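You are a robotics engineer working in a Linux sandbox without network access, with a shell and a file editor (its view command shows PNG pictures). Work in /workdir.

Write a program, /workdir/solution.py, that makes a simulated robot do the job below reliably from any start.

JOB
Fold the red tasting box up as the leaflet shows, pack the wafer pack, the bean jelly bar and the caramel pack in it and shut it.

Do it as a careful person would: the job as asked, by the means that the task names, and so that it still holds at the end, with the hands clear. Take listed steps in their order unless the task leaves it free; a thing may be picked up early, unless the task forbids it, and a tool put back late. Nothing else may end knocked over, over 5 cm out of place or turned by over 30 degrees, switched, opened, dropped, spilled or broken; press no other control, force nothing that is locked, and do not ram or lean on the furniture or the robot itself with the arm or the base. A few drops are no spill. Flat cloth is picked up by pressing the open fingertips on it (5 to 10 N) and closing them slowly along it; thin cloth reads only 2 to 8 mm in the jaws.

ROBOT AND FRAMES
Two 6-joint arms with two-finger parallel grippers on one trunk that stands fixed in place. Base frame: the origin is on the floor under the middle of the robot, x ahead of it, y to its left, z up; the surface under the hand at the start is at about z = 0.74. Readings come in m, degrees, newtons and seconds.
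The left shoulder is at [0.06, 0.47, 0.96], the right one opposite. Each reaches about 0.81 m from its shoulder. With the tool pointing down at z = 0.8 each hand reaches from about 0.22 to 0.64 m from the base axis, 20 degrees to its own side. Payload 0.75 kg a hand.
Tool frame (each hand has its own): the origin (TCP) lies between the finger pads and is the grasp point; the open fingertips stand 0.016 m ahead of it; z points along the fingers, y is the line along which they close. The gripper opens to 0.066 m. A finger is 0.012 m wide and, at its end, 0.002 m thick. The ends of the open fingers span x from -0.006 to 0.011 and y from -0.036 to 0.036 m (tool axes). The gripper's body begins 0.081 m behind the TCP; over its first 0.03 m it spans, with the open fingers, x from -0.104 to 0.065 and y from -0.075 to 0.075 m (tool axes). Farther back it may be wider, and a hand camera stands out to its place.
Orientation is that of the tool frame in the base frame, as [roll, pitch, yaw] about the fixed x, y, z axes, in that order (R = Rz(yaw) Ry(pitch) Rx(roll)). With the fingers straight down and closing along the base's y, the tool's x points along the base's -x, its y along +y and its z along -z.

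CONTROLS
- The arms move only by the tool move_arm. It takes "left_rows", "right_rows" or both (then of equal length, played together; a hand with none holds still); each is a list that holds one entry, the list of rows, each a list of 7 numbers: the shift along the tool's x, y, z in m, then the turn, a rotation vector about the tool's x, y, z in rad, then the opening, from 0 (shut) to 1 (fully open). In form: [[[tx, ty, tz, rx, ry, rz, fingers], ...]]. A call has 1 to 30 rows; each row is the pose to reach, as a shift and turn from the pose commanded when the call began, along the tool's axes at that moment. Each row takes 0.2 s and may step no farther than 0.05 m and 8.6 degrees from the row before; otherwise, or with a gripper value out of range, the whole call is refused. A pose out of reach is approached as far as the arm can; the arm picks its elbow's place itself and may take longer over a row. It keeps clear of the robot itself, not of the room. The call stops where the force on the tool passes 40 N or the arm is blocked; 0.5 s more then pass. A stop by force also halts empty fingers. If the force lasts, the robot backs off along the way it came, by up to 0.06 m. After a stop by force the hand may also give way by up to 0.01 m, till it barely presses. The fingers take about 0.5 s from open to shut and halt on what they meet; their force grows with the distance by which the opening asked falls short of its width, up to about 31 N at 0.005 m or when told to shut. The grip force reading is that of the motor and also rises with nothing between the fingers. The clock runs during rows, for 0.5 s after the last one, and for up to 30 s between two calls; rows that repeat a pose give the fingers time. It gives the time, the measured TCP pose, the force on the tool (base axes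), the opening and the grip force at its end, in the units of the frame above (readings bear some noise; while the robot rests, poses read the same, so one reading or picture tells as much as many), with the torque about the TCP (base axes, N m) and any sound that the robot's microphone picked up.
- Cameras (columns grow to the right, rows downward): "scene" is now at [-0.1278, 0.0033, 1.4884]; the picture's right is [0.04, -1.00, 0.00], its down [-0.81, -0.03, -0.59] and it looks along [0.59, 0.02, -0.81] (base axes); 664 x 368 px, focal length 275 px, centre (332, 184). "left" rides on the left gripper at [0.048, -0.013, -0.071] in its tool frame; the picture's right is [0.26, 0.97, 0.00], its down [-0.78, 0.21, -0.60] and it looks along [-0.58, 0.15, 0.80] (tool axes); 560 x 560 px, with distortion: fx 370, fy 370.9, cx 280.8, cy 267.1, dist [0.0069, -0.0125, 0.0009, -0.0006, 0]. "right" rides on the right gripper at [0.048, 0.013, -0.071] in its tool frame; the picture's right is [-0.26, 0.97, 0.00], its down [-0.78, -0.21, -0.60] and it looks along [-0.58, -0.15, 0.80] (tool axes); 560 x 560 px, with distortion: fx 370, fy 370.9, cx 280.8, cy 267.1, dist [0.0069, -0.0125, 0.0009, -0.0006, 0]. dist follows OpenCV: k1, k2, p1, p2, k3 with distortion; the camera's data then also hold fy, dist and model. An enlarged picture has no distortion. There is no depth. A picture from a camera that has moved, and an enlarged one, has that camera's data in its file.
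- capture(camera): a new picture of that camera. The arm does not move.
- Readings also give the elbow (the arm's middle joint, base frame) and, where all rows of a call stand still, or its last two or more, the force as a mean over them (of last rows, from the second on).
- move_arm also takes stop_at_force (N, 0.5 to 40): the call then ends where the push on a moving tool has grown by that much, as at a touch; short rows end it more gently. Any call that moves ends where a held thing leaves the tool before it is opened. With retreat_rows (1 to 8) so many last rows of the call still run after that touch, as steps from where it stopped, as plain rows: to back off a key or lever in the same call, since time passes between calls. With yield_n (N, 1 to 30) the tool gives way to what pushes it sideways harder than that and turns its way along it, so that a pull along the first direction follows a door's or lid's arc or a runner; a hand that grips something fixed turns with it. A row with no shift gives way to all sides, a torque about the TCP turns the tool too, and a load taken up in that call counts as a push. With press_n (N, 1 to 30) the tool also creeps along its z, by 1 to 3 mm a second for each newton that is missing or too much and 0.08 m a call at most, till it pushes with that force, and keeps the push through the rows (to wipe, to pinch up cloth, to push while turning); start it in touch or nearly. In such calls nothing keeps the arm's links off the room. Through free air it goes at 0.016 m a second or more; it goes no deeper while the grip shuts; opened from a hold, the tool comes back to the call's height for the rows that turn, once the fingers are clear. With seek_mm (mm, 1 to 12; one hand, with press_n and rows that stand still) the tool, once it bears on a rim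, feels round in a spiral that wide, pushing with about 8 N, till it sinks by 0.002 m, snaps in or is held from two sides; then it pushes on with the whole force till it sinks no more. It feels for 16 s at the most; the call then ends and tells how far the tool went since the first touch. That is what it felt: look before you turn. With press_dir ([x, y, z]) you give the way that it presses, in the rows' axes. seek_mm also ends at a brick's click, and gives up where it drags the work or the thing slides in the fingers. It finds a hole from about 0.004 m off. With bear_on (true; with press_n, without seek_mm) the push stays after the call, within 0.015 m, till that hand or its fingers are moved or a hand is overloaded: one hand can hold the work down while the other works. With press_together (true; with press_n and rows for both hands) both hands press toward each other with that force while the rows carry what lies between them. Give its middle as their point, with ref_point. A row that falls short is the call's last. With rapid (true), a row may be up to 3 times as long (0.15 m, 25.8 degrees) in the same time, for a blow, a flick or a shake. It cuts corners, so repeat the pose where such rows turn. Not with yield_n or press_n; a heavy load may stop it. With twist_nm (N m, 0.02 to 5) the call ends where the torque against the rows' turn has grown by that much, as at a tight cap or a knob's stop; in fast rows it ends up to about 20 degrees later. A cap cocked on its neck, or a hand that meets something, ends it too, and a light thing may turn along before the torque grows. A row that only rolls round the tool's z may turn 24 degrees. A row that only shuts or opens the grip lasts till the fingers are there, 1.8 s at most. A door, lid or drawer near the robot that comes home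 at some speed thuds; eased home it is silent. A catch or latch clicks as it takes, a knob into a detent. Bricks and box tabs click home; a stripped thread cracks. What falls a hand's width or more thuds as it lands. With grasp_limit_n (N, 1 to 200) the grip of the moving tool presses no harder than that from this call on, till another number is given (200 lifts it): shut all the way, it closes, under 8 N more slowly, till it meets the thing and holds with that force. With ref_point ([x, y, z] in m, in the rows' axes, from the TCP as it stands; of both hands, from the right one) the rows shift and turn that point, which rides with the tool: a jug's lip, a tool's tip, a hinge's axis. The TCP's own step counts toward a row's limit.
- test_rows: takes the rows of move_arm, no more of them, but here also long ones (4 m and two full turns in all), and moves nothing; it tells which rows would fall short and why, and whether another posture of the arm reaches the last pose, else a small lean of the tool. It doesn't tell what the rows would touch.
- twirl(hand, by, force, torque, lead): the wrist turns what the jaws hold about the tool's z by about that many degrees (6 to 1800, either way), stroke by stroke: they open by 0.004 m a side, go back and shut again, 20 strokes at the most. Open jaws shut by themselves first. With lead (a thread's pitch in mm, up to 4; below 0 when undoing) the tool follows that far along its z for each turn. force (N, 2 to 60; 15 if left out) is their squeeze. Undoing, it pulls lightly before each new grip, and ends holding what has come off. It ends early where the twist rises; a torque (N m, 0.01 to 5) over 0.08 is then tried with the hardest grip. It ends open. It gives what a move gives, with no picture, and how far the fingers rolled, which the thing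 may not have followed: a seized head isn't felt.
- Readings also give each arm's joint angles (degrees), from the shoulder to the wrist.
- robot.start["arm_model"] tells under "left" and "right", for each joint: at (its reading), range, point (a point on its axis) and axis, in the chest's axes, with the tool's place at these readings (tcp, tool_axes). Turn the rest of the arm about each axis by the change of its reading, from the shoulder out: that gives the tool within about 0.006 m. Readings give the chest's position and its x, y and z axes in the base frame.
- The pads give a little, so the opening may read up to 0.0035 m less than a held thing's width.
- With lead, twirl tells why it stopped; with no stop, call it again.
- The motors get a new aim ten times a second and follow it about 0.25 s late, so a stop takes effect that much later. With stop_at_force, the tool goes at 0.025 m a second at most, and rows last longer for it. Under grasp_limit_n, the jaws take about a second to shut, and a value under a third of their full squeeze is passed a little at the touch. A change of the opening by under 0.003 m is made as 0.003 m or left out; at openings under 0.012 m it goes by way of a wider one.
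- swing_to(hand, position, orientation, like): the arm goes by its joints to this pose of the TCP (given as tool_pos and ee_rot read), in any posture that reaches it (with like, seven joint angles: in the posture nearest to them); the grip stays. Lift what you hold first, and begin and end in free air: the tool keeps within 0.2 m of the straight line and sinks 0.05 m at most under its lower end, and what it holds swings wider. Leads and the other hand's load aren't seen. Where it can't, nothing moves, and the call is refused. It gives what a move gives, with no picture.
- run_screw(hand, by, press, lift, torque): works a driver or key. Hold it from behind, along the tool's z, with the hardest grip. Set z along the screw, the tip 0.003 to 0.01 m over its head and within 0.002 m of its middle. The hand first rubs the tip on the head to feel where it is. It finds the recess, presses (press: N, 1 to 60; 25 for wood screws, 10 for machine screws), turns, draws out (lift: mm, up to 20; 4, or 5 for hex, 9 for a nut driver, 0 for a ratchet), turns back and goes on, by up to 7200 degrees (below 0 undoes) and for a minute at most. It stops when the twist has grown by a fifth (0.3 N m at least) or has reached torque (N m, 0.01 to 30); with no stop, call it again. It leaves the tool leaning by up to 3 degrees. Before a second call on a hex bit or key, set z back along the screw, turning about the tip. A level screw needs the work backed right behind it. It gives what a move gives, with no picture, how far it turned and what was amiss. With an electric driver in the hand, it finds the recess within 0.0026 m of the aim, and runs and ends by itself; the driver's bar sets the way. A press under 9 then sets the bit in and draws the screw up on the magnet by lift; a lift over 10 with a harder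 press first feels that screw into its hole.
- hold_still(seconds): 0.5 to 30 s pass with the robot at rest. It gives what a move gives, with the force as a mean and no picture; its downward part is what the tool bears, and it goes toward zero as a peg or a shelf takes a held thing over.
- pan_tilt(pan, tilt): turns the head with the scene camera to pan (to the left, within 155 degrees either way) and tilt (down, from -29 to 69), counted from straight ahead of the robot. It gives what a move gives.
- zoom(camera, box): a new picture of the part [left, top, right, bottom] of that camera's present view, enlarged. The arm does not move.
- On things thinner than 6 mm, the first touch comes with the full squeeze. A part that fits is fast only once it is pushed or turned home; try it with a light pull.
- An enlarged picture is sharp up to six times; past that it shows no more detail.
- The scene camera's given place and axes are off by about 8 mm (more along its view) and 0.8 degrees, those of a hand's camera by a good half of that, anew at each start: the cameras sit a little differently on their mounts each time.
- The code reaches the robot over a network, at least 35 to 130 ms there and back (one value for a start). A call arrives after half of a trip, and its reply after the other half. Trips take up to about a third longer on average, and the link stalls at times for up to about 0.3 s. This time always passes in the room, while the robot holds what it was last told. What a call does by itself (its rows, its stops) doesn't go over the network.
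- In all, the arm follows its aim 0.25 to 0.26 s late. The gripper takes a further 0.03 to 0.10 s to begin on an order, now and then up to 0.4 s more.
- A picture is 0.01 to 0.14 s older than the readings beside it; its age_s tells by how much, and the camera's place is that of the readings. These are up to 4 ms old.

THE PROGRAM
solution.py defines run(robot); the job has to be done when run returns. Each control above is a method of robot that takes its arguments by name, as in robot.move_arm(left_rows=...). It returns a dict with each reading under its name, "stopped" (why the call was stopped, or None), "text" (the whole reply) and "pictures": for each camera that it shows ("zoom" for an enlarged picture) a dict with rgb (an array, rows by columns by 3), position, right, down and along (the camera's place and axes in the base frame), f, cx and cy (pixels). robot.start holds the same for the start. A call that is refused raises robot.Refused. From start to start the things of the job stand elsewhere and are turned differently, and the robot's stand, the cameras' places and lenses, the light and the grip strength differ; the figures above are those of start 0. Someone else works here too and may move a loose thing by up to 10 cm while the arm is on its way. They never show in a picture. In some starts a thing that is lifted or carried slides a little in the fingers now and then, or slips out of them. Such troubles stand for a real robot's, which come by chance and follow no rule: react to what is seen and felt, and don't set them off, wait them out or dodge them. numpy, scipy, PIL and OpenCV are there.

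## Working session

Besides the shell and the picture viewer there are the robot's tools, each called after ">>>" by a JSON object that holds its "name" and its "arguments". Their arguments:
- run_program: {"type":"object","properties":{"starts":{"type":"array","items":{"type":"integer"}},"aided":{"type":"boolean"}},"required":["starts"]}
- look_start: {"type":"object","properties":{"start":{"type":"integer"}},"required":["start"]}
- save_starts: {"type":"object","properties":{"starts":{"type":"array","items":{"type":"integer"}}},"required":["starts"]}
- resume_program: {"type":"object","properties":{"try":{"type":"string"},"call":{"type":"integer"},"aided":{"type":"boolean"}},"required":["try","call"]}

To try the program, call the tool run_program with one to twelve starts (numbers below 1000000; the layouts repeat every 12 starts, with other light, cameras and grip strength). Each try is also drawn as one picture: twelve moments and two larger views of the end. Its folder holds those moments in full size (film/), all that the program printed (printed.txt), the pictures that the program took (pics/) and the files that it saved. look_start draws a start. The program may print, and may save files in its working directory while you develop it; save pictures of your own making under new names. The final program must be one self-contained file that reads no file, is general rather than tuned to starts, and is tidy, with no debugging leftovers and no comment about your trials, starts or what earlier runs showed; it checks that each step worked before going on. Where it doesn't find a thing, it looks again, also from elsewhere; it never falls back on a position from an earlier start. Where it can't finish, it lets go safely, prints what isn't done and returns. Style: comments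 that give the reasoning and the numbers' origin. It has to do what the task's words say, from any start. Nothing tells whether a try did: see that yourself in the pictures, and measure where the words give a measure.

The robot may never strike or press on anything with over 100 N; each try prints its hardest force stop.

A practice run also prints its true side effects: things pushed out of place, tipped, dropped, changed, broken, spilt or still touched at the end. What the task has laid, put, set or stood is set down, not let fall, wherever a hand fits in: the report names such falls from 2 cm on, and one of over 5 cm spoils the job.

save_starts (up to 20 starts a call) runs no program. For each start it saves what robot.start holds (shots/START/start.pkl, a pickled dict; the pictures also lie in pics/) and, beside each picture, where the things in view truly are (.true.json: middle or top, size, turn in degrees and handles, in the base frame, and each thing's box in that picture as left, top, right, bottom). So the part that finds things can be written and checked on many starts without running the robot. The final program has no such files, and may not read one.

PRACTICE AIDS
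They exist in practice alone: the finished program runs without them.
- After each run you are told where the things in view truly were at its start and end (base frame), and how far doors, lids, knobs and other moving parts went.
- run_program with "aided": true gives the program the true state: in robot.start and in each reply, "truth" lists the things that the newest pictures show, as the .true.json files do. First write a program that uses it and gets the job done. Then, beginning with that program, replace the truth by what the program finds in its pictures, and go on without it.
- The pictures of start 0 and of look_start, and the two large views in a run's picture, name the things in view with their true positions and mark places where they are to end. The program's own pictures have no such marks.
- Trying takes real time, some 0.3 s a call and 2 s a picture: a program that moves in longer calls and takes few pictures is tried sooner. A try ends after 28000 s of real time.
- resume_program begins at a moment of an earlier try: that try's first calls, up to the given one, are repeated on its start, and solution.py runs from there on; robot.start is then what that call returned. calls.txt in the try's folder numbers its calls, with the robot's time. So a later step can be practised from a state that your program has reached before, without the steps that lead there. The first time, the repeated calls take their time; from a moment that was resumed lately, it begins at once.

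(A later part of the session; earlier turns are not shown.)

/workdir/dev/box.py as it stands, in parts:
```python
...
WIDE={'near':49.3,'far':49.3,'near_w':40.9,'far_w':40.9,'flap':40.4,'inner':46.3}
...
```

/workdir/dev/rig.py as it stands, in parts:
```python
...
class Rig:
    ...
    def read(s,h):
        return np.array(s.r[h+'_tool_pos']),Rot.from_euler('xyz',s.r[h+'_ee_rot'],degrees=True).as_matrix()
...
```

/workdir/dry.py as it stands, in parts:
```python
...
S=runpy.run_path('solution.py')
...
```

```bash
cd /workdir; ls -la . dev; cat mk
```

```text
.:
total 37360
drwxr-xr-x  8 agent agent     4096 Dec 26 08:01 .
drwxr-xr-x 22 root  root      4096 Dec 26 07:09 ..
drwxr-xr-x  2 agent agent     4096 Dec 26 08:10 __pycache__
-rw-r--r--  1 agent agent     2318 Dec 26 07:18 cal1.py
-rw-r--r--  1 agent agent   104538 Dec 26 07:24 cal2.pkl
-rw-r--r--  1 agent agent     3183 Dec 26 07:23 cal2.py
-rw-r--r--  1 agent agent     1956 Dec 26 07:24 cal3.py
-rw-r--r--  1 agent agent     1716 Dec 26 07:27 cal4.py
drwxr-xr-x  2 agent agent     4096 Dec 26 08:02 dev
-rw-r--r--  1 agent agent     2598 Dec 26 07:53 dry.py
-rw-r--r--  1 agent agent      748 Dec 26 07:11 dump.py
-rw-r--r--  1 agent agent      204 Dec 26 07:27 dv.py
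-rw-r--r--  1 agent agent     1056 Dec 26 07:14 geo.py
-rw-r--r--  1 agent agent      934 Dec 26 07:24 lag.py
-rw-r--r--  1 agent agent     1061 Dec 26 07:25 lag2.py
-rw-r--r--  1 agent agent      920 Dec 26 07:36 lag3.py
-rw-r--r--  1 agent agent      931 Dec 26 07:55 lag4.py
-rwxr-xr-x  1 agent agent      124 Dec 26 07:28 mk
-rw-r--r--  1 agent agent      603 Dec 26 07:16 mont.py
-rw-r--r--  1 agent agent     1156 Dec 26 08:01 ov.py
drwxr-xr-x  2 agent agent     4096 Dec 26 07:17 pics
-rw-r--r--  1 agent agent 38016128 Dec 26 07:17 rect.npy
-rw-r--r--  1 agent agent     1631 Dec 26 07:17 rect.py
drwxr-xr-x 24 agent agent     4096 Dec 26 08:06 runs
drwxr-xr-x 14 agent agent     4096 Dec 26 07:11 shots
-rw-r--r--  1 agent agent    21900 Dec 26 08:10 solution.py
drwxr-xr-x  3 agent agent     4096 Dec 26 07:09 start0
-rw-r--r--  1 agent agent      761 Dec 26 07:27 top.py

dev:
total 96
drwxr-xr-x 2 agent agent 4096 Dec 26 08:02 .
drwxr-xr-x 8 agent agent 4096 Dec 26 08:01 ..
-rw-r--r-- 1 agent agent  507 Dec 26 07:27 base.py
-rw-r--r-- 1 agent agent 9750 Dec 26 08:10 box.py
-rw-r--r-- 1 agent agent  254 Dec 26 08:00 c0.py
-rw-r--r-- 1 agent agent  259 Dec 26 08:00 c11.py
-rw-r--r-- 1 agent agent  257 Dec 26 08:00 c5.py
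-rw-r--r-- 1 agent agent 1377 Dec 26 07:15 e1.py
-rw-r--r-- 1 agent agent 1218 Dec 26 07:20 e2.py
-rw-r--r-- 1 agent agent 1614 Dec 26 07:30 e3.py
-rw-r--r-- 1 agent agent 1081 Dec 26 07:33 e4.py
-rw-r--r-- 1 agent agent 1140 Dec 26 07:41 e5.py
-rw-r--r-- 1 agent agent 1937 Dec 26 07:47 e6.py
-rw-r--r-- 1 agent agent 1301 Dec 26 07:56 e7.py
-rw-r--r-- 1 agent agent  225 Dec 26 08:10 e8.py
-rw-r--r-- 1 agent agent 1854 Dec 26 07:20 kin.py
-rw-r--r-- 1 agent agent 2552 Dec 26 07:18 model.py
-rw-r--r-- 1 agent agent 3282 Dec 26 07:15 motion.py
-rw-r--r-- 1 agent agent 6755 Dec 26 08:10 rig.py
-rw-r--r-- 1 agent agent  609 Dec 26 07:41 x0.py
-rw-r--r-- 1 agent agent  612 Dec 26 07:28 x5.py
#!/bin/bash
cd /workdir/dev; cat base.py kin.py model.py rig.py "$@" > ../solution.py; python3 -m py_compile ../solution.py
```

```bash
cd /workdir; cat dev/base.py dev/kin.py dev/model.py dev/rig.py
```

```text
import numpy as np, json, pickle
import cv2
from scipy.spatial.transform import Rotation as Rot
np.set_printoptions(precision=4, suppress=True, linewidth=200)
HANDS=('left','right')
def unit(v):
    v=np.asarray(v,float); return v/np.linalg.norm(v)
def frame(z,y):
    z=unit(z); y=np.asarray(y,float); y=unit(y-z*(y@z))
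    return np.column_stack([np.cross(y,z),y,z])
def rotv(v): return cv2.Rodrigues(np.asarray(v,float))[0]
def logr(R): return Rot.from_matrix(R).as_rotvec()
DOWN=frame([0,0,-1],[0,1,0])
# ---- arm kinematics (canonical joints: left arm's 1st, 4th, 6th negated) ----
SH={'left':np.array([0.06,0.47,0.96]),'right':np.array([0.06,-0.47,0.96])}
SIGN={'left':np.array([-1,1,1,-1,1,-1.]),'right':np.ones(6)}
QLO=np.radians([-175,-104,2,-175,-105,-175]); QHI=np.radians([175,70,178,175,126,175])
L_UP,OFF_UP,L_FORE,L_TOOL=0.30594,np.radians(11.31),0.300,0.1997
R_TOOL=np.array([[0,0,1.],[0,1,0],[-1,0,0]])
def rx(a): c,s=np.cos(a),np.sin(a); return np.array([[1,0,0],[0,c,-s],[0,s,c]])
def ry(a): c,s=np.cos(a),np.sin(a); return np.array([[c,0,s],[0,1,0],[-s,0,c]])
def rz(a): c,s=np.cos(a),np.sin(a); return np.array([[c,-s,0],[s,c,0],[0,0,1]])
def chain(h,q):
    A=rz(q[0]); el=SH[h]+A@ry(q[1]+OFF_UP)@np.array([0,0,L_UP])
    B=A@ry(q[1]+q[2]-np.pi/2); wr=el+L_FORE*B[:,0]
    C=B@rx(q[3]); D=C@ry(q[4]); E=D@rx(q[5])
    return wr+L_TOOL*E[:,0],E@R_TOOL,np.array([SH[h],SH[h],el,wr,wr,wr]),np.array([[0,0,1.],A[:,1],A[:,1],B[:,0],C[:,1],D[:,0]])
def fk(h,q): return chain(h,q)[:2]
def ik(h,p,R,near=None):
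    w=p-L_TOOL*R[:,2]-SH[h]; q1=np.arctan2(w[1],w[0]); r=np.hypot(w[0],w[1]); d=np.linalg.norm(w)
    c=(L_UP**2+d*d-L_FORE**2)/(2*L_UP*d)
    if abs(c)>1: return None
    up=np.arctan2(r,w[2])-np.arccos(c)
    pitch=np.arctan2(L_UP*np.cos(up)-w[2],r-L_UP*np.sin(up))
    q2=up-OFF_UP; q3=pitch-q2+np.pi/2
    M=(rz(q1)@ry(pitch)).T@R@R_TOOL.T
    q5=np.arccos(np.clip(M[0,0],-1,1)); q4=np.arctan2(M[1,0],-M[2,0]); q6=np.arctan2(M[0,1],M[0,2])
    q=np.array([q1,q2,q3,q4,q5,q6])
    if near is not None:
        alt=np.array([q1,q2,q3,q4-np.pi*np.sign(q4),-q5,q6-np.pi*np.sign(q6)])
        if np.abs(alt-near).sum()<np.abs(q-near).sum(): q=alt
    return q
def joints(r,h):
    return np.radians(np.delete(np.array(r[h+'_joint angles'],float),2))*SIGN[h]
def like(h,q): return [float(x) for x in np.insert(np.degrees(q*SIGN[h]),2,0)]
# ---- box model (mm in the flat blank's frame) ----
T2=0.0015
def _mirror(half): return half+[(-u,v) for u,v in half[::-1]]
def _flip(poly): return [(-u,v) for u,v in poly[::-1]]
_SIDE=[(91.5,-78.2),(140.8,-78.2),(140.8,78.2),(91.5,78.2)]
_BEAR=[(95,78.2),(138.8,78.2),(138.8,113.3),(129,133.3),(95,133.3)]
_FEAR=[(95,-78.2),(95,-137.8),(129,-137.8),(138.8,-118.5),(138.8,-78.2)]
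_WING=[(87.1,136.7),(94.6,138),(103.5,143.3),(111.6,152.7),(120.5,166.7),(128,181),(128,260.3),(87.1,276.3)]
# name: parent, hinge point, hinge axis, outline (counter-clockwise from above)
PANELS={
 'floor':(None,None,None,_mirror([(91.5,-81.5),(91.5,81.5)])),
 'far':('floor',(91.5,0),(0,-1,0),_SIDE),
 'near':('floor',(-91.5,0),(0,1,0),_flip(_SIDE)),
 'far_b':('far',(0,78.2),(1,0,0),_BEAR),
 'near_b':('near',(0,78.2),(1,0,0),_flip(_BEAR)),
 'far_f':('far',(0,-78.2),(-1,0,0),_FEAR),
 'near_f':('near',(0,-78.2),(-1,0,0),_flip(_FEAR)),
 'front':('floor',(0,-81.5),(-1,0,0),_mirror([(93,-130.6),(93,-81.5)])),
 'rim':('front',(0,-130.6),(-1,0,0),_mirror([(89.3,-137.5),(89.3,-130.6)])),
 'inner':('rim',(0,-137.5),(-1,0,0),_mirror([(32.5,-183.8),(34.5,-186.6),(66.5,-186.6),(68.5,-183.8),(86.5,-183.8),(89,-137.5)])),
 'back':('floor',(0,81.5),(1,0,0),_mirror([(92,81.5),(92,130.6)])),
 'lid':('back',(0,130.6),(1,0,0),_mirror([(87.4,130.6),(87.4,283.6)])),
 'far_w':('lid',(87.1,0),(0,-1,0),_WING),
 'near_w':('lid',(-87.1,0),(0,1,0),_flip(_WING)),
 'flap':('lid',(0,283.6),(1,0,0),_mirror([(82.3,283.6),(70.6,324)])),
}
HINGES=[n for n in PANELS if n!='floor']
def panel_frames(R0,p0,ang):
    out={'floor':(R0,p0)}
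    for n in HINGES:
        par,pt,ax,_=PANELS[n]; R,p=out[par]
        H=rotv(np.array(ax,float)*np.radians(ang.get(n,0.0))); c=np.array([pt[0],pt[1],0])/1000
        out[n]=(R@H,p+R@(c-H@c))
    return out
class Cam:
    def __init__(s,pic):
        s.p=np.array(pic['position'],float); M=np.array([pic['right'],pic['down'],pic['along']],float).T
        u,_,vt=np.linalg.svd(M); s.R=u@vt
        s.fx=pic['f']; s.fy=pic.get('fy',pic['f']); s.cx=pic['cx']; s.cy=pic['cy']; s.dist=pic.get('dist'); s.rgb=pic.get('rgb')
    def project(s,P,R=None,p=None):
        Q=(np.asarray(P)-(s.p if p is None else p))@(s.R if R is None else R)
        z=np.maximum(Q[...,2],1e-3); x=Q[...,0]/z; y=Q[...,1]/z
        if s.dist is not None:
            k1,k2,p1,p2,k3=s.dist; r2=np.minimum(x*x+y*y,2.0); k=1+r2*(k1+r2*(k2+r2*k3))
            x,y=x*k+2*p1*x*y+p2*(r2+2*x*x),y*k+p1*(r2+2*y*y)+2*p2*x*y
        return np.stack([s.cx+s.fx*x-0.5,s.cy+s.fy*y-0.5],-1)
FRICTION=np.radians([0.2,0.68,0.44,0.12,0.12,0.18])
STIFF=np.array([60,265,227,15,37,10.])
TIP=0.016; GAP=0.066
def sag(h,q):
    p,R,pts,ax=chain(h,q); G=np.array([0,0,-1.]); hand=0.55*R[:,2]-0.12*R[:,0]
    out=np.zeros(6)
    out[1]=2.55*ax[1]@np.cross(pts[3]-pts[1],G)+0.15*ax[1]@np.cross(hand,G)
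    out[2]=1.5*ax[2]@np.cross(pts[3]-pts[2],G)+0.15*ax[2]@np.cross(hand,G)
    out[3]=1.1*ax[3]@np.cross(hand,G); out[4]=0.9*ax[4]@np.cross(hand,G); out[5]=0.1*ax[5]@np.cross(R[:,0],G)
    return np.radians(out)
class Arm:
    def __init__(s,h):
        s.h=h; s.cal=np.zeros(18); s.grip=1.0; s.fric=np.zeros(6); s.trim=np.zeros(6); s.force=np.zeros(3); s.push=np.zeros(6); s.at=0.0; s.width=None
    def true(s,q,cal=None):
        c=s.cal if cal is None else cal
        p,R=fk(s.h,q+np.radians(c[:6])); B=rotv(np.radians(c[9:12]))
        return SH[s.h]+B@(p-SH[s.h])+c[6:9]/1000,B@R
    def solve(s,p,R,near):
        B=rotv(np.radians(s.cal[9:12])); dq=np.radians(s.cal[:6])
        q=ik(s.h,SH[s.h]+B.T@(p-s.cal[6:9]/1000-SH[s.h]),B.T@R,None if near is None else near+dq)
        if q is None or np.any(q-dq<QLO) or np.any(q-dq>QHI): raise ValueError(f'{s.h} cannot reach {p} {None if q is None else np.degrees(q)}')
        return q-dq
    def plan(s,poses):
        best=None
        for flip in (1,-1):
            try:
                q=s.solve(*poses[0][:2],None)
                if flip<0: q=s.solve(*poses[0][:2],np.array([*q[:3],q[3]-np.pi*np.sign(q[3]),-q[4],q[5]-np.pi*np.sign(q[5])]))
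                Q=[q]
                for (p0,R0,*_),(p,R,*_) in zip(poses,poses[1:]):
                    w=logr(R0.T@R); n=1+int(np.linalg.norm(w)/0.15+np.linalg.norm(p-p0)/0.05)
                    for j in range(1,n+1): Q.append(s.solve(p0+(p-p0)*j/n,R0@rotv(w*j/n),Q[-1]))
            except ValueError: continue
            Q=np.array(Q); room=np.degrees(np.minimum(Q-QLO,QHI-Q).min(0))
            cost=np.sum(np.maximum(0,np.array([10,10,15,30,15,30])-room)**2)/10+np.maximum(0,25-np.degrees(np.abs(Q[:,4]).min()))**2/10+np.degrees(np.abs(Q[:,[3,5]]).max(0)).sum()/50
            if best is None or cost<best[0]: best=(cost,Q[0])
        return best
class Rig:
    def __init__(s,robot):
        s.robot=robot; s.r=robot.start; s.arm={h:Arm(h) for h in HANDS}; s.n=0; s.log=[]; s.last=robot.start
        for h,a in s.arm.items():
            a.q=s.q(h); a.cmd=s.read(h); a.goal=a.true(a.q)
    def call(s,name,**k):
        r=getattr(s.robot,name)(**k); s.n+=1
        if 'left_tool_pos' in r: s.r=r
        if r.get('stopped'): print('STOPPED',s.n,r['stopped'])
        for kk in r:
            if 'sound' in kk or 'hear' in kk or 'reach' in kk: print('NOTE',s.n,kk,r[kk])
        s.log.append((s.n,name,{h:(a.cmd,a.q.copy()) for h,a in s.arm.items()},{a:b for a,b in r.items() if a!='pictures'}))
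        s.last=r
        if any('reach' in kk for kk in r): s.save(); raise ValueError('out of reach')
        return r
    def read(s,h):
        return np.array(s.r[h+'_tool_pos']),Rot.from_euler('xyz',s.r[h+'_ee_rot'],degrees=True).as_matrix()
    def q(s,h): return joints(s.r,h)
    def pose(s,h):
        q=s.q(h); p,R=s.arm[h].true(q)
        return p+s.read(h)[0]-fk(h,q)[0],R
    def swing(s,h,p,R,near=None):
        a=s.arm[h]; q=a.solve(np.array(p,float),R,near)
        a.fric=FRICTION*np.clip((q-s.q(h))/FRICTION,-1,1); a.q=q; a.goal=(np.array(p,float),R); a.trim[:]=0
        qc=q-sag(h,q)+a.fric; a.cmd=fk(h,qc)
        return s.call('swing_to',hand=h,position=a.cmd[0].tolist(),orientation=Rot.from_matrix(a.cmd[1]).as_euler('xyz',degrees=True).tolist(),like=like(h,qc))
    def move(s,paths,step=0.025,turn=6.0,**k):
        hs=list(paths); seq={h:[] for h in hs}
        for i in range(len(paths[hs[0]])):
            n=1
            for h in hs:
                p,R,g=paths[h][i][:3]; a=s.arm[h]
                n=max(n,int(np.ceil(np.linalg.norm(p-a.goal[0])/step-1e-6)),int(np.ceil(np.degrees(np.linalg.norm(logr(a.goal[1].T@R)))/turn-1e-6)))
            for h in hs:
                a=s.arm[h]; p,R,g=paths[h][i][:3]; F0=a.force; F=np.array(paths[h][i][3],float) if len(paths[h][i])>3 else F0; p0,R0=a.goal; g0=a.grip; w=logr(R0.T@R)
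                if g is None: g=g0
                for j in range(1,n+1):
                    q=a.solve(p0+(p-p0)*j/n,R0@rotv(w*j/n),a.q)
                    a.fric=np.clip(a.fric+4*(q-a.q),-FRICTION,FRICTION); a.q=q
                    pp,RR,pts,ax=chain(h,q); push=np.cross(ax,pp+TIP*RR[:,2]+a.at*GAP/2*(a.width or g0+(g-g0)*j/n)*RR[:,1]-pts)@(F0+(F-F0)*j/n)/STIFF
                    a.fric=np.clip(a.fric+2*(push-a.push),-FRICTION,FRICTION); a.push=push
                    seq[h].append((*fk(h,q-sag(h,q)+a.fric+a.trim+push),g0+(g-g0)*j/n))
                a.goal=(np.array(p,float),R); a.grip=g; a.force=F
        for i in range(0,len(seq[hs[0]]),30):
            rows={}
            for h in hs:
                p0,R0=s.arm[h].cmd; part=seq[h][i:i+30]
                rows[h+'_rows']=[[[*map(float,R0.T@(p-p0)),*map(float,logr(R0.T@R)),float(np.clip(g,0,1))] for p,R,g in part]]
                s.arm[h].cmd=part[-1][:2]
            r=s.call('move_arm',**rows,**k)
            if r['stopped']:
                for h in hs:
                    a=s.arm[h]; a.cmd=s.read(h); a.q=s.q(h); a.goal=s.pose(h); a.force=np.zeros(3); a.push=np.zeros(6); a.fric=np.zeros(6)
                break
        return r
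    def go(s,h,p,R=None,g=None,F=None,**k):
        return s.move({h:[(np.array(p,float),s.arm[h].goal[1] if R is None else R,g,s.arm[h].force if F is None else F)]},**k)
    def settle(s,h,gain=1.0):
        a=s.arm[h]; p,R=s.read(h); a.trim=np.clip(a.trim+gain*(a.q-ik(h,p,R,a.q)),-0.03,0.03)
    def show(s,h,tag=''):
        p,R=s.pose(h); pc,Rc=s.arm[h].goal
        print(s.n,tag,h[0],'e',*np.round((p-pc)*1000,1),'r',*np.round(np.degrees(logr(Rc.T@R))).astype(int),'F',*np.round(s.r[h+'_contact_force']).astype(int),'w',round(s.r[h+'_grip_width']*1000,1),s.r[h+'_gripper_force'],s.truth())
    def truth(s):
        out=''
        for t in s.last.get('truth',[]):
            if t['name']=='red tasting box': out=f"B{t['centre'][0]*1000:.0f},{t['centre'][1]*1000:.0f},{t['centre'][2]*1000-741:.0f},{t['yaw']:.0f},t{t['tilt']}"+out
            if 'now' in t and abs(t['now'])>1.5: out+=f" {t['name'][16:].replace('left','N').replace('right','F')}={t['now']:.0f}"
        return out
    def zoom_at(s,cam,P,half):
        d=np.asarray(P)-cam['position']; z=d@cam['along']
        x=cam['cx']+cam['f']*(d@cam['right'])/z; y=cam['cy']+cam['f']*(d@cam['down'])/z
        w=half*cam['f']/z; hh=w*368/664
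        return s.call('zoom',camera='scene',box=[float(x-w),float(y-hh),float(x+w),float(y+hh)])['pictures']['zoom']
    def save(s): pickle.dump(s.log,open('log.pkl','wb'))
```

```bash
cd /workdir; cat dev/box.py dev/e8.py dev/c5.py; cat dry.py
```

```text
Z=np.array([0,0,1.])
TRUE={'left side':'near','right side':'far','left back ear':'near_b','right back ear':'far_b','left front ear':'near_f','right front ear':'far_f','front wall':'front','wall top':'rim','inner wall':'inner','back wall':'back','lid':'lid','left lid wing':'near_w','right lid wing':'far_w','lid flap':'flap'}
MID={'near':(-91.5,0),'far':(91.5,0),'near_b':(-116.8,78.2),'far_b':(116.8,78.2),'near_f':(-116.8,-78.2),'far_f':(116.8,-78.2),'front':(0,-81.5),'rim':(0,-130.6),'inner':(0,-137.5),'back':(0,81.5),'lid':(0,130.6),'near_w':(-87.1,207.4),'far_w':(87.1,207.4),'flap':(0,283.6)}
class Box:
    def __init__(s): s.p=np.zeros(3); s.R=np.eye(3); s.ang={n:0.0 for n in HINGES}
    def frames(s,**ang): return panel_frames(s.R,s.p,{**s.ang,**ang})
    def at(s,u,v,z=0,panel='floor',**ang):
        R,p=s.frames(**ang)[panel]; return p+R@np.array([u,v,z])/1000
    def crease(s,name,along,**ang):
        par,pt,ax,_=PANELS[name]; R,p=s.frames(**ang)[par]; ax=np.array(ax,float)
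        c=np.array([pt[0],pt[1],0])+np.abs(ax)*along
        return p+R@c/1000,R@np.cross(Z,ax),R[:,2],R@ax
    def from_truth(s,truth):
        A=[];B=[]; piv={}
        for t in truth:
            if t['name']=='red tasting box': c=np.array(t['centre']); yaw=t['yaw']; s.tilt=t['tilt']
            n=TRUE.get(t['name'][16:])
            if n: s.ang[n]=t['now']; piv[n]=t['pivot']
        F=panel_frames(np.eye(3),np.zeros(3),s.ang)
        for n,pv in piv.items():
            R,p=F[n]; A.append((p+R@np.array([*MID[n],0])/1000)[:2]); B.append(pv[:2])
        if len(A)<3: print('few parts'); return
        A=np.array(A);B=np.array(B); a=A-A.mean(0); b=B-B.mean(0)
        th=np.arctan2((a[:,0]*b[:,1]-a[:,1]*b[:,0]).sum(),(a*b).sum()); s.R=rz(th)
        s.p=np.array([*(B.mean(0)-s.R[:2,:2]@A.mean(0)),0.7415])
    def __str__(s): return f"{s.p[0]*1000:.0f},{s.p[1]*1000:.0f},{np.degrees(np.arctan2(s.R[1,0],s.R[0,0])):.1f} "+' '.join(f'{n}={a:.0f}' for n,a in s.ang.items() if abs(a)>1.5)
class Job:
    def __init__(s,robot):
        s.g=g=Rig(robot); s.box=Box(); s.cam=robot.start['pictures'].get('scene') if robot.start.get('pictures') else None
        for h in HANDS: g.arm[h].cal=np.array(CAL[h]); g.arm[h].goal=g.pose(h)
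        g.truth=s.state
        s.cam=g.call('capture',camera='scene')['pictures']['scene']; s.state()
    def state(s):
        s.seen=Box(); s.seen.ang=dict(getattr(s,'lastang',s.box.ang)); s.seen.from_truth(s.g.last.get('truth',[])); s.lastang=s.seen.ang
        return str(s.seen)
    def look(s):
        s.state()
        if s.seen.p[2]: s.box=s.seen
    def park(s,h):
        s.rise(h); s.g.swing(h,[0.30,0.47 if h=='left' else -0.45,0.98],DOWN)
    def rise(s,h,z=0.88):
        g=s.g; p,R=g.arm[h].goal
        if p[2]<z-0.005:
            for k in (0,.3,.6,1):
                q=np.array([*(p[:2]+k*0.1*unit(SH[h][:2]-p[:2])),z])
                if g.arm[h].plan([(p,R),(q,R)]): return g.go(h,q,R,F=np.zeros(3),step=0.03)
    def choose(s,options):
        best=None
        for extra,h,poses,key in options:
            r=s.g.arm[h].plan(poses)
            if r and (best is None or r[0]+extra<best[0]): best=(r[0]+extra,h,r[1],key)
        if best is None: raise ValueError('no way to reach')
        return best
    def enter(s,h,q,p,R,grip):
        g=s.g; a=g.arm[h]; s.rise(h)
        for k in (0,.3,.6,1):
            top=np.array([*(p[:2]+k*0.1*unit(SH[h][:2]-p[:2])),max(p[2],0.88)])
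            try: a.solve(top,R,q); break
            except ValueError: pass
        g.swing(h,top,R,q); g.go(h,p,R,grip,step=0.03,grasp_limit_n=200)
def straddle_pose(c,n,up,d,phi,w,lean,sign,dz=0.0):
    a=np.radians(phi); y=n*np.cos(a)+up*np.sin(a); z=n*np.sin(a)-up*np.cos(a)
    R=frame(rotv(y*np.radians(lean))@z,sign*y)
    low=0.006*abs(R[:,0]@up)+0.002*max(0,np.sin(a))
    return c-n*d/1000+up*((1.5+dz)/1000+low)+y*w/2000-TIP*R[:,2],R
def straddle_state(th,L,d,phi):
    a,f=np.radians([th,phi]); m=np.array([np.sin(a),-np.cos(a)]); I=np.array([-d,1.5+2*max(0,np.sin(f))]); y=np.array([np.cos(f),np.sin(f)])
    E=L*np.array([np.cos(a),np.sin(a)])+1.5*m-I
    return (E@y if th-phi<90 else (1.5-I@m)/(y@m)),E@[-y[1],y[0]]
WIDE={'near':49.3,'far':49.3,'near_w':40.9,'far_w':40.9,'flap':40.4,'inner':46.3}
SPOTS={'near':(0,-35,35),'far':(0,-35,35,-55,55),'near_w':(220,),'far_w':(220,240),'flap':(0,-30),'inner':(0,)}
HANDS_FOR={'near':HANDS,'far':HANDS,'near_w':('left',),'far_w':('left',),'flap':('left',),'inner':('right',)}
def overlap(J,h,name,sign):
    J.state(); b=J.seen; p,R=J.g.pose(h); w=J.g.r[h+'_grip_width']; c,nn,up,ax=b.crease(name,0); th=np.radians(b.ang[name])
    e=nn*np.cos(th)+up*np.sin(th); m=-nn*np.sin(th)+up*np.cos(th); o=p+TIP*R[:,2]+sign*w/2*R[:,1]-c; i=o-sign*w*R[:,1]
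    return f"d{-i@nn*1000:.1f} r{o@e*1000:.1f} ov{1.5-o@m*1000+6*abs(R[:,0]@m):.1f}"
def straddle_path(L,d,th0,th1,phi0,top=45):
    """(phi, w) pairs: the panel's edge keeps its place on the outer pad while the hand tilts, then the fingers close."""
    s0=straddle_state(th0,L,d,phi0)[1]; out=[]; phi=phi0
    for th in np.linspace(th0,th1,int(np.ceil((th1-th0)/6))+1):
        while phi<top and straddle_state(th,L,d,phi)[1]>s0+0.01: phi+=0.25
        out.append((phi,straddle_state(th,L,d,phi)[0],th))
    return out
class Straddle:
    def __init__(s,J,name,d,keys,hands=None,spots=None,leans=(0,-10,10,-20,20,-30,30)):
        opts=[]; s.J=J; s.name=name; s.d=d; spots=spots or SPOTS[name]
        for h in hands or HANDS_FOR[name]:
            for along in spots:
                c,n,up,ax=J.box.crease(name,along)
                for lean in leans:
                    for sign in (1,-1):
                        P=[straddle_pose(c,n,up,d,phi,w,lean,sign,dz) for phi,w,dz in keys]
                        opts.append((abs(lean)/2+(along!=spots[0])+abs(lean)/5*(P[0][1][2,0]>0.05),h,P,(along,lean,sign)))
        cost,s.h,s.q,(s.along,s.lean,s.sign)=J.choose(opts); s.cr=J.box.crease(name,s.along)
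        print(name,s.h,s.along,s.lean,s.sign,round(cost,1))
    def pose(s,phi,w,dz=0): return straddle_pose(*s.cr[:3],s.d,phi,w,s.lean,s.sign,dz)
    def at(s,phi,w,dz=0,N=None): return (*s.pose(phi,w,dz),np.clip(w/66,0,1))+(() if N is None else (-Z*N,))
    def hover(s,phi,dz=5):
        g=s.J.g; h=s.h; a=g.arm[h]; P=s.pose(phi,66,55)
        if np.linalg.norm(a.goal[0]-P[0])>0.08 or np.abs(s.q-a.q).max()>0.9: s.J.enter(h,s.q,*P,1)
        a.at=-s.sign; g.move({h:[s.at(phi,66,55),s.at(phi,66,dz)]},step=0.02); g.settle(h)
    def press(s,phi,w,N): return [s.at(phi,w,0,0),s.at(phi,w,0,N/2),s.at(phi,w,0,N)]
    def show(s,tag): s.J.g.show(s.h,f'{tag} '+overlap(s.J,s.h,s.name,s.sign))
    def run(s,path,bite,shows=1):
        g=s.J.g
        for part in np.array_split(np.array(path),shows):
            g.move({s.h:[s.at(phi,w-bite) for phi,w,_ in part]}); s.show(part[-1].round())
    def release(s,path):
        g=s.J.g; rest=0.56*(path[-1][2]-12); back=[x for x in path[::-1] if x[2]>rest-10][1:]; phi=back[-1][0]
        g.move({s.h:[s.at(f,w) for f,w,_ in back[::2]+back[-1:]]+[s.at(phi,66,2,0),s.at(min(phi,10),66,55)]}); g.show(s.h,'off')
def locked(path):
    k=[x[0]>=45 for x in path].index(True)
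    return path[:k+1] if path[k][2]<85 else [x for x in path if x[2]<=140]
def first_fold(J,name):
    g=J.g; J.look(); L=WIDE[name]; d=60-L; w=L+d
    path=locked(straddle_path(L,d,9,150,-2))
    B=Straddle(J,name,d,[(-2,66,30),(-2,64,0),(45,50,0)],('left',),(55,),(0,10,-10,20,-20))
    lean=25*np.sign(straddle_pose(*J.box.crease(name,0)[:3],d,0,w,25,1)[1][:,2]@J.box.R[:,1])
    A=Straddle(J,name,d,[(-3,66,30),(-3,64,0),(5,60,0)],('right',),(-60,),(lean,))
    A.hover(-3); B.hover(-2)
    g.move({A.h:A.press(-3,66,15),B.h:B.press(-2,66,10)},step=0.008)
    g.move({A.h:[A.at(-3,w-3)]*3+[A.at(1,w-3),A.at(5,w-3),A.at(5,w-3),A.at(5,w-3),A.at(5,w-3),A.at(5,w-3)],B.h:[B.at(-2,66)]*5+[B.at(-2,w-2.5)]*4}); A.show('A'); B.show('B')
    up=A.pose(0,66,100)
    g.move({A.h:[A.at(5,66,1,0),A.at(0,66,40),(up[0]-J.box.R[:,1]*0.08,up[1],1)],B.h:[B.at(-2,w-2.5,0,12)]*3},step=0.03); B.show('B')
    B.run(path,2.5); B.release(path); J.park(A.h)
def fold(J,name,goal=90):
    L=WIDE[name]; g=J.g
    for i in range(4):
        J.look(); th=J.box.ang[name]
        if th>goal-4 or th<8: break
        if th<58:
            d=min(25,60-L*np.cos(np.radians(th))); path=locked(straddle_path(L,d,th,150,-2)); bite=2
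        else:
            d=L-3; path=[]; bite=0
            for t in np.linspace(th-4,12+goal/0.56,14):
                r=0.7*L; a=np.radians(t); phi=min(45,np.degrees(np.arctan2(r*np.sin(a)-1.5,d+r*np.cos(a)))) if t<120 else 45
                m=np.array([np.sin(a),-np.cos(a)]); f=np.radians(phi)
                path.append((phi,min(66,(1.5-np.array([-d,1.5+2*np.sin(f)])@m)/(np.array([np.cos(f),np.sin(f)])@m)),t))
        phi0=path[0][0]; S=Straddle(J,name,d,[(phi0,66,30),(phi0,66,0),(45,50,0),(45,path[-1][1],0)])
        S.hover(phi0); g.move({S.h:S.press(phi0,min(66,path[0][1]+5),12)},step=0.008)
        S.run(path,bite,2); S.release(path)
    return S.h
def drag(J,x,y,yaw):
    g=J.g
    for i in range(2):
        J.look(); b=J.box; goal=Box(); goal.p=np.array([x,y,b.p[2]]); goal.R=rz(np.radians(yaw))
        if max(np.linalg.norm(b.at(0,v)-goal.at(0,v)) for v in(-100,250))<0.015: return
        way={}
        for h,v in(('left',230),('right',-110)):
            way[h]=[(k.at(-30,v,1.5+dz)+Z*TIP,frame(-Z,k.R[:,1])) for k,dz in((b,15),(b,0),(goal,0),(goal,15))]
            J.enter(h,g.arm[h].plan(way[h])[1],*way[h][0],1); g.arm[h].at=0
        g.move({h:[(*way[h][1],1,[0,0,0]),(*way[h][1],1,-Z*4),(way[h][2][0]+0.006*unit(way[h][2][0]-way[h][1][0]),way[h][2][1],1),(*way[h][2],1,[0,0,0]),(*way[h][3],1)] for h in HANDS},step=0.012); g.show('left','drag')
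def run(robot):
    J=Job(robot); g=J.g
    drag(J,0.395,0.02,0)
    for h in HANDS: J.park(h)
    g.zoom_at(J.cam,J.box.at(0,60),0.33)
    try:
        first_fold(J,'near'); h=fold(J,'near'); J.park(h)
    finally: g.save()
CAL={'left':[-0.72, 0.24, -0.3, 1.45, 0.29, -1.12, 1.64, 0.32, 0.23, -0.03, -0.1, -0.02, 2.59, 3.42, -2.89, 0.25, -0.11, -0.08],
'right':[-0.19, 0.7, -0.29, 1.3, -1.72, 0.39, -6.89, -2.85, -1.16, 0.37, -0.69, -0.01, -0.59, -0.75, -2.34, 0.17, -0.34, 0.02]}
# dry run of solution.py against a kinematic mock: python3 dry.py START [RUN CALL]
import sys,pickle,json,glob,copy,numpy as np,runpy,os
S=runpy.run_path('solution.py')
from scipy.spatial.transform import Rotation as Rot
class Mock:
    class Refused(Exception): pass
    def __init__(s,start,run=None,call=None):
        s.start=pickle.load(open(f'shots/{start}/start.pkl','rb'))
        s.start['truth']=json.load(open(f'shots/{start}/pics/000_scene.true.json'))['things']
        if run:
            for e in pickle.load(open(glob.glob(f'runs/{run}_*')[0]+'/log.pkl','rb')):
                if e[0]<=int(call): s.start.update(e[3])
        s.r=dict(s.start); s.q={h:S['joints'](s.r,h) for h in S['HANDS']}; s.cmd={h:S['fk'](h,s.q[h]) for h in s.q}; s.m={h:[] for h in s.q}
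    def put(s,h,p,R,near,g=None):
        q=S['ik'](h,p,R,near); assert q is not None,(h,p)
        if np.abs(q-near).max()>0.5: print('JUMP',h,np.degrees(near).round(),np.degrees(q).round())
        s.cmd[h]=(p,R); s.q[h]=q; s.m[h].append(np.degrees(q)); qq=q+S['sag'](h,q); p,R=S['fk'](h,qq)
        s.r[h+'_tool_pos']=list(p); s.r[h+'_ee_rot']=list(Rot.from_matrix(R).as_euler('xyz',degrees=True)); s.r[h+'_joint angles']=S['like'](h,qq)
        if g is not None: s.r[h+'_grip_width']=g*0.066
    def out(s): s.r['stopped']=None; return dict(s.r)
    def swing_to(s,hand,position,orientation,like):
        s.put(hand,np.array(position),Rot.from_euler('xyz',orientation,degrees=True).as_matrix(),np.radians(np.delete(like,2))*S['SIGN'][hand]); return s.out()
    def move_arm(s,**k):
        for h in s.q:
            if h+'_rows' in k:
                p0,R0=s.cmd[h]; last=np.zeros(3); lr=np.eye(3); assert len(k[h+'_rows'][0])<=30
                for r in k[h+'_rows'][0]:
                    r=np.array(r); M=S['rotv'](r[3:6]); f=3 if k.get('rapid') else 1
                    assert np.linalg.norm(r[:3]-last)<=0.05*f,'step'; assert np.degrees(np.linalg.norm(S['logr'](lr.T@M)))<=8.6*f,'turn'
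                    last,lr=r[:3],M; s.put(h,p0+R0@r[:3],R0@M,s.q[h],r[6])
        return s.out()
    def __getattr__(s,n):
        def f(**k):
            o=s.out(); o['pictures']=dict(s.start['pictures'],zoom=s.start['pictures']['scene']); return o
        return f
m=Mock(*sys.argv[1:]); os.chdir('/tmp')
import io,contextlib
buf=io.StringIO()
try:
    with contextlib.redirect_stdout(buf): S['run'](m)
finally:
    print('\n'.join(l for l in buf.getvalue().splitlines() if 'JUMP' in l)[:1500])
    for h in m.m:
        if m.m[h]: print(h,'min',np.min(m.m[h],0).round(),'max',np.max(m.m[h],0).round())
print('dry ok')
```

```bash
cd /workdir; python3 - <<'E'
s=open('dev/box.py').read()
s=s.replace("    L=WIDE[name]; g=J.g\n    for i in range(4):","    L=WIDE[name]; g=J.g; S=None\n    for i in range(4):").replace("    return S.h\n","    return S.h if S else 'left'\n")
open('dev/box.py','w').write(s)
E
./mk box.py c5.py e8.py && python3 dry.py 5; ls start0/pics runs
```

```text
left min [-60. -22.  50. -25.  36. -35.] max [  1.  63. 127.   1.  99.  56.]
right min [  6. -20.  77.  -2.  18. -60.] max [ 60.  44. 125.  38.  76.  57.]
dry ok
runs:
002_start0
003_start0
004_start0
004_start11
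004_start5
005_start5
006_start5
007_start5
008_start5
009_start5
010_start5
011_start5
012_start0
013_start5
014_start5
015_start5
016_start5
017_start5
018_start5
019_start5
020_start5
021_start5

start0/pics:
000_left.json
000_left.png
000_right.json
000_right.png
000_scene.json
000_scene.png
```

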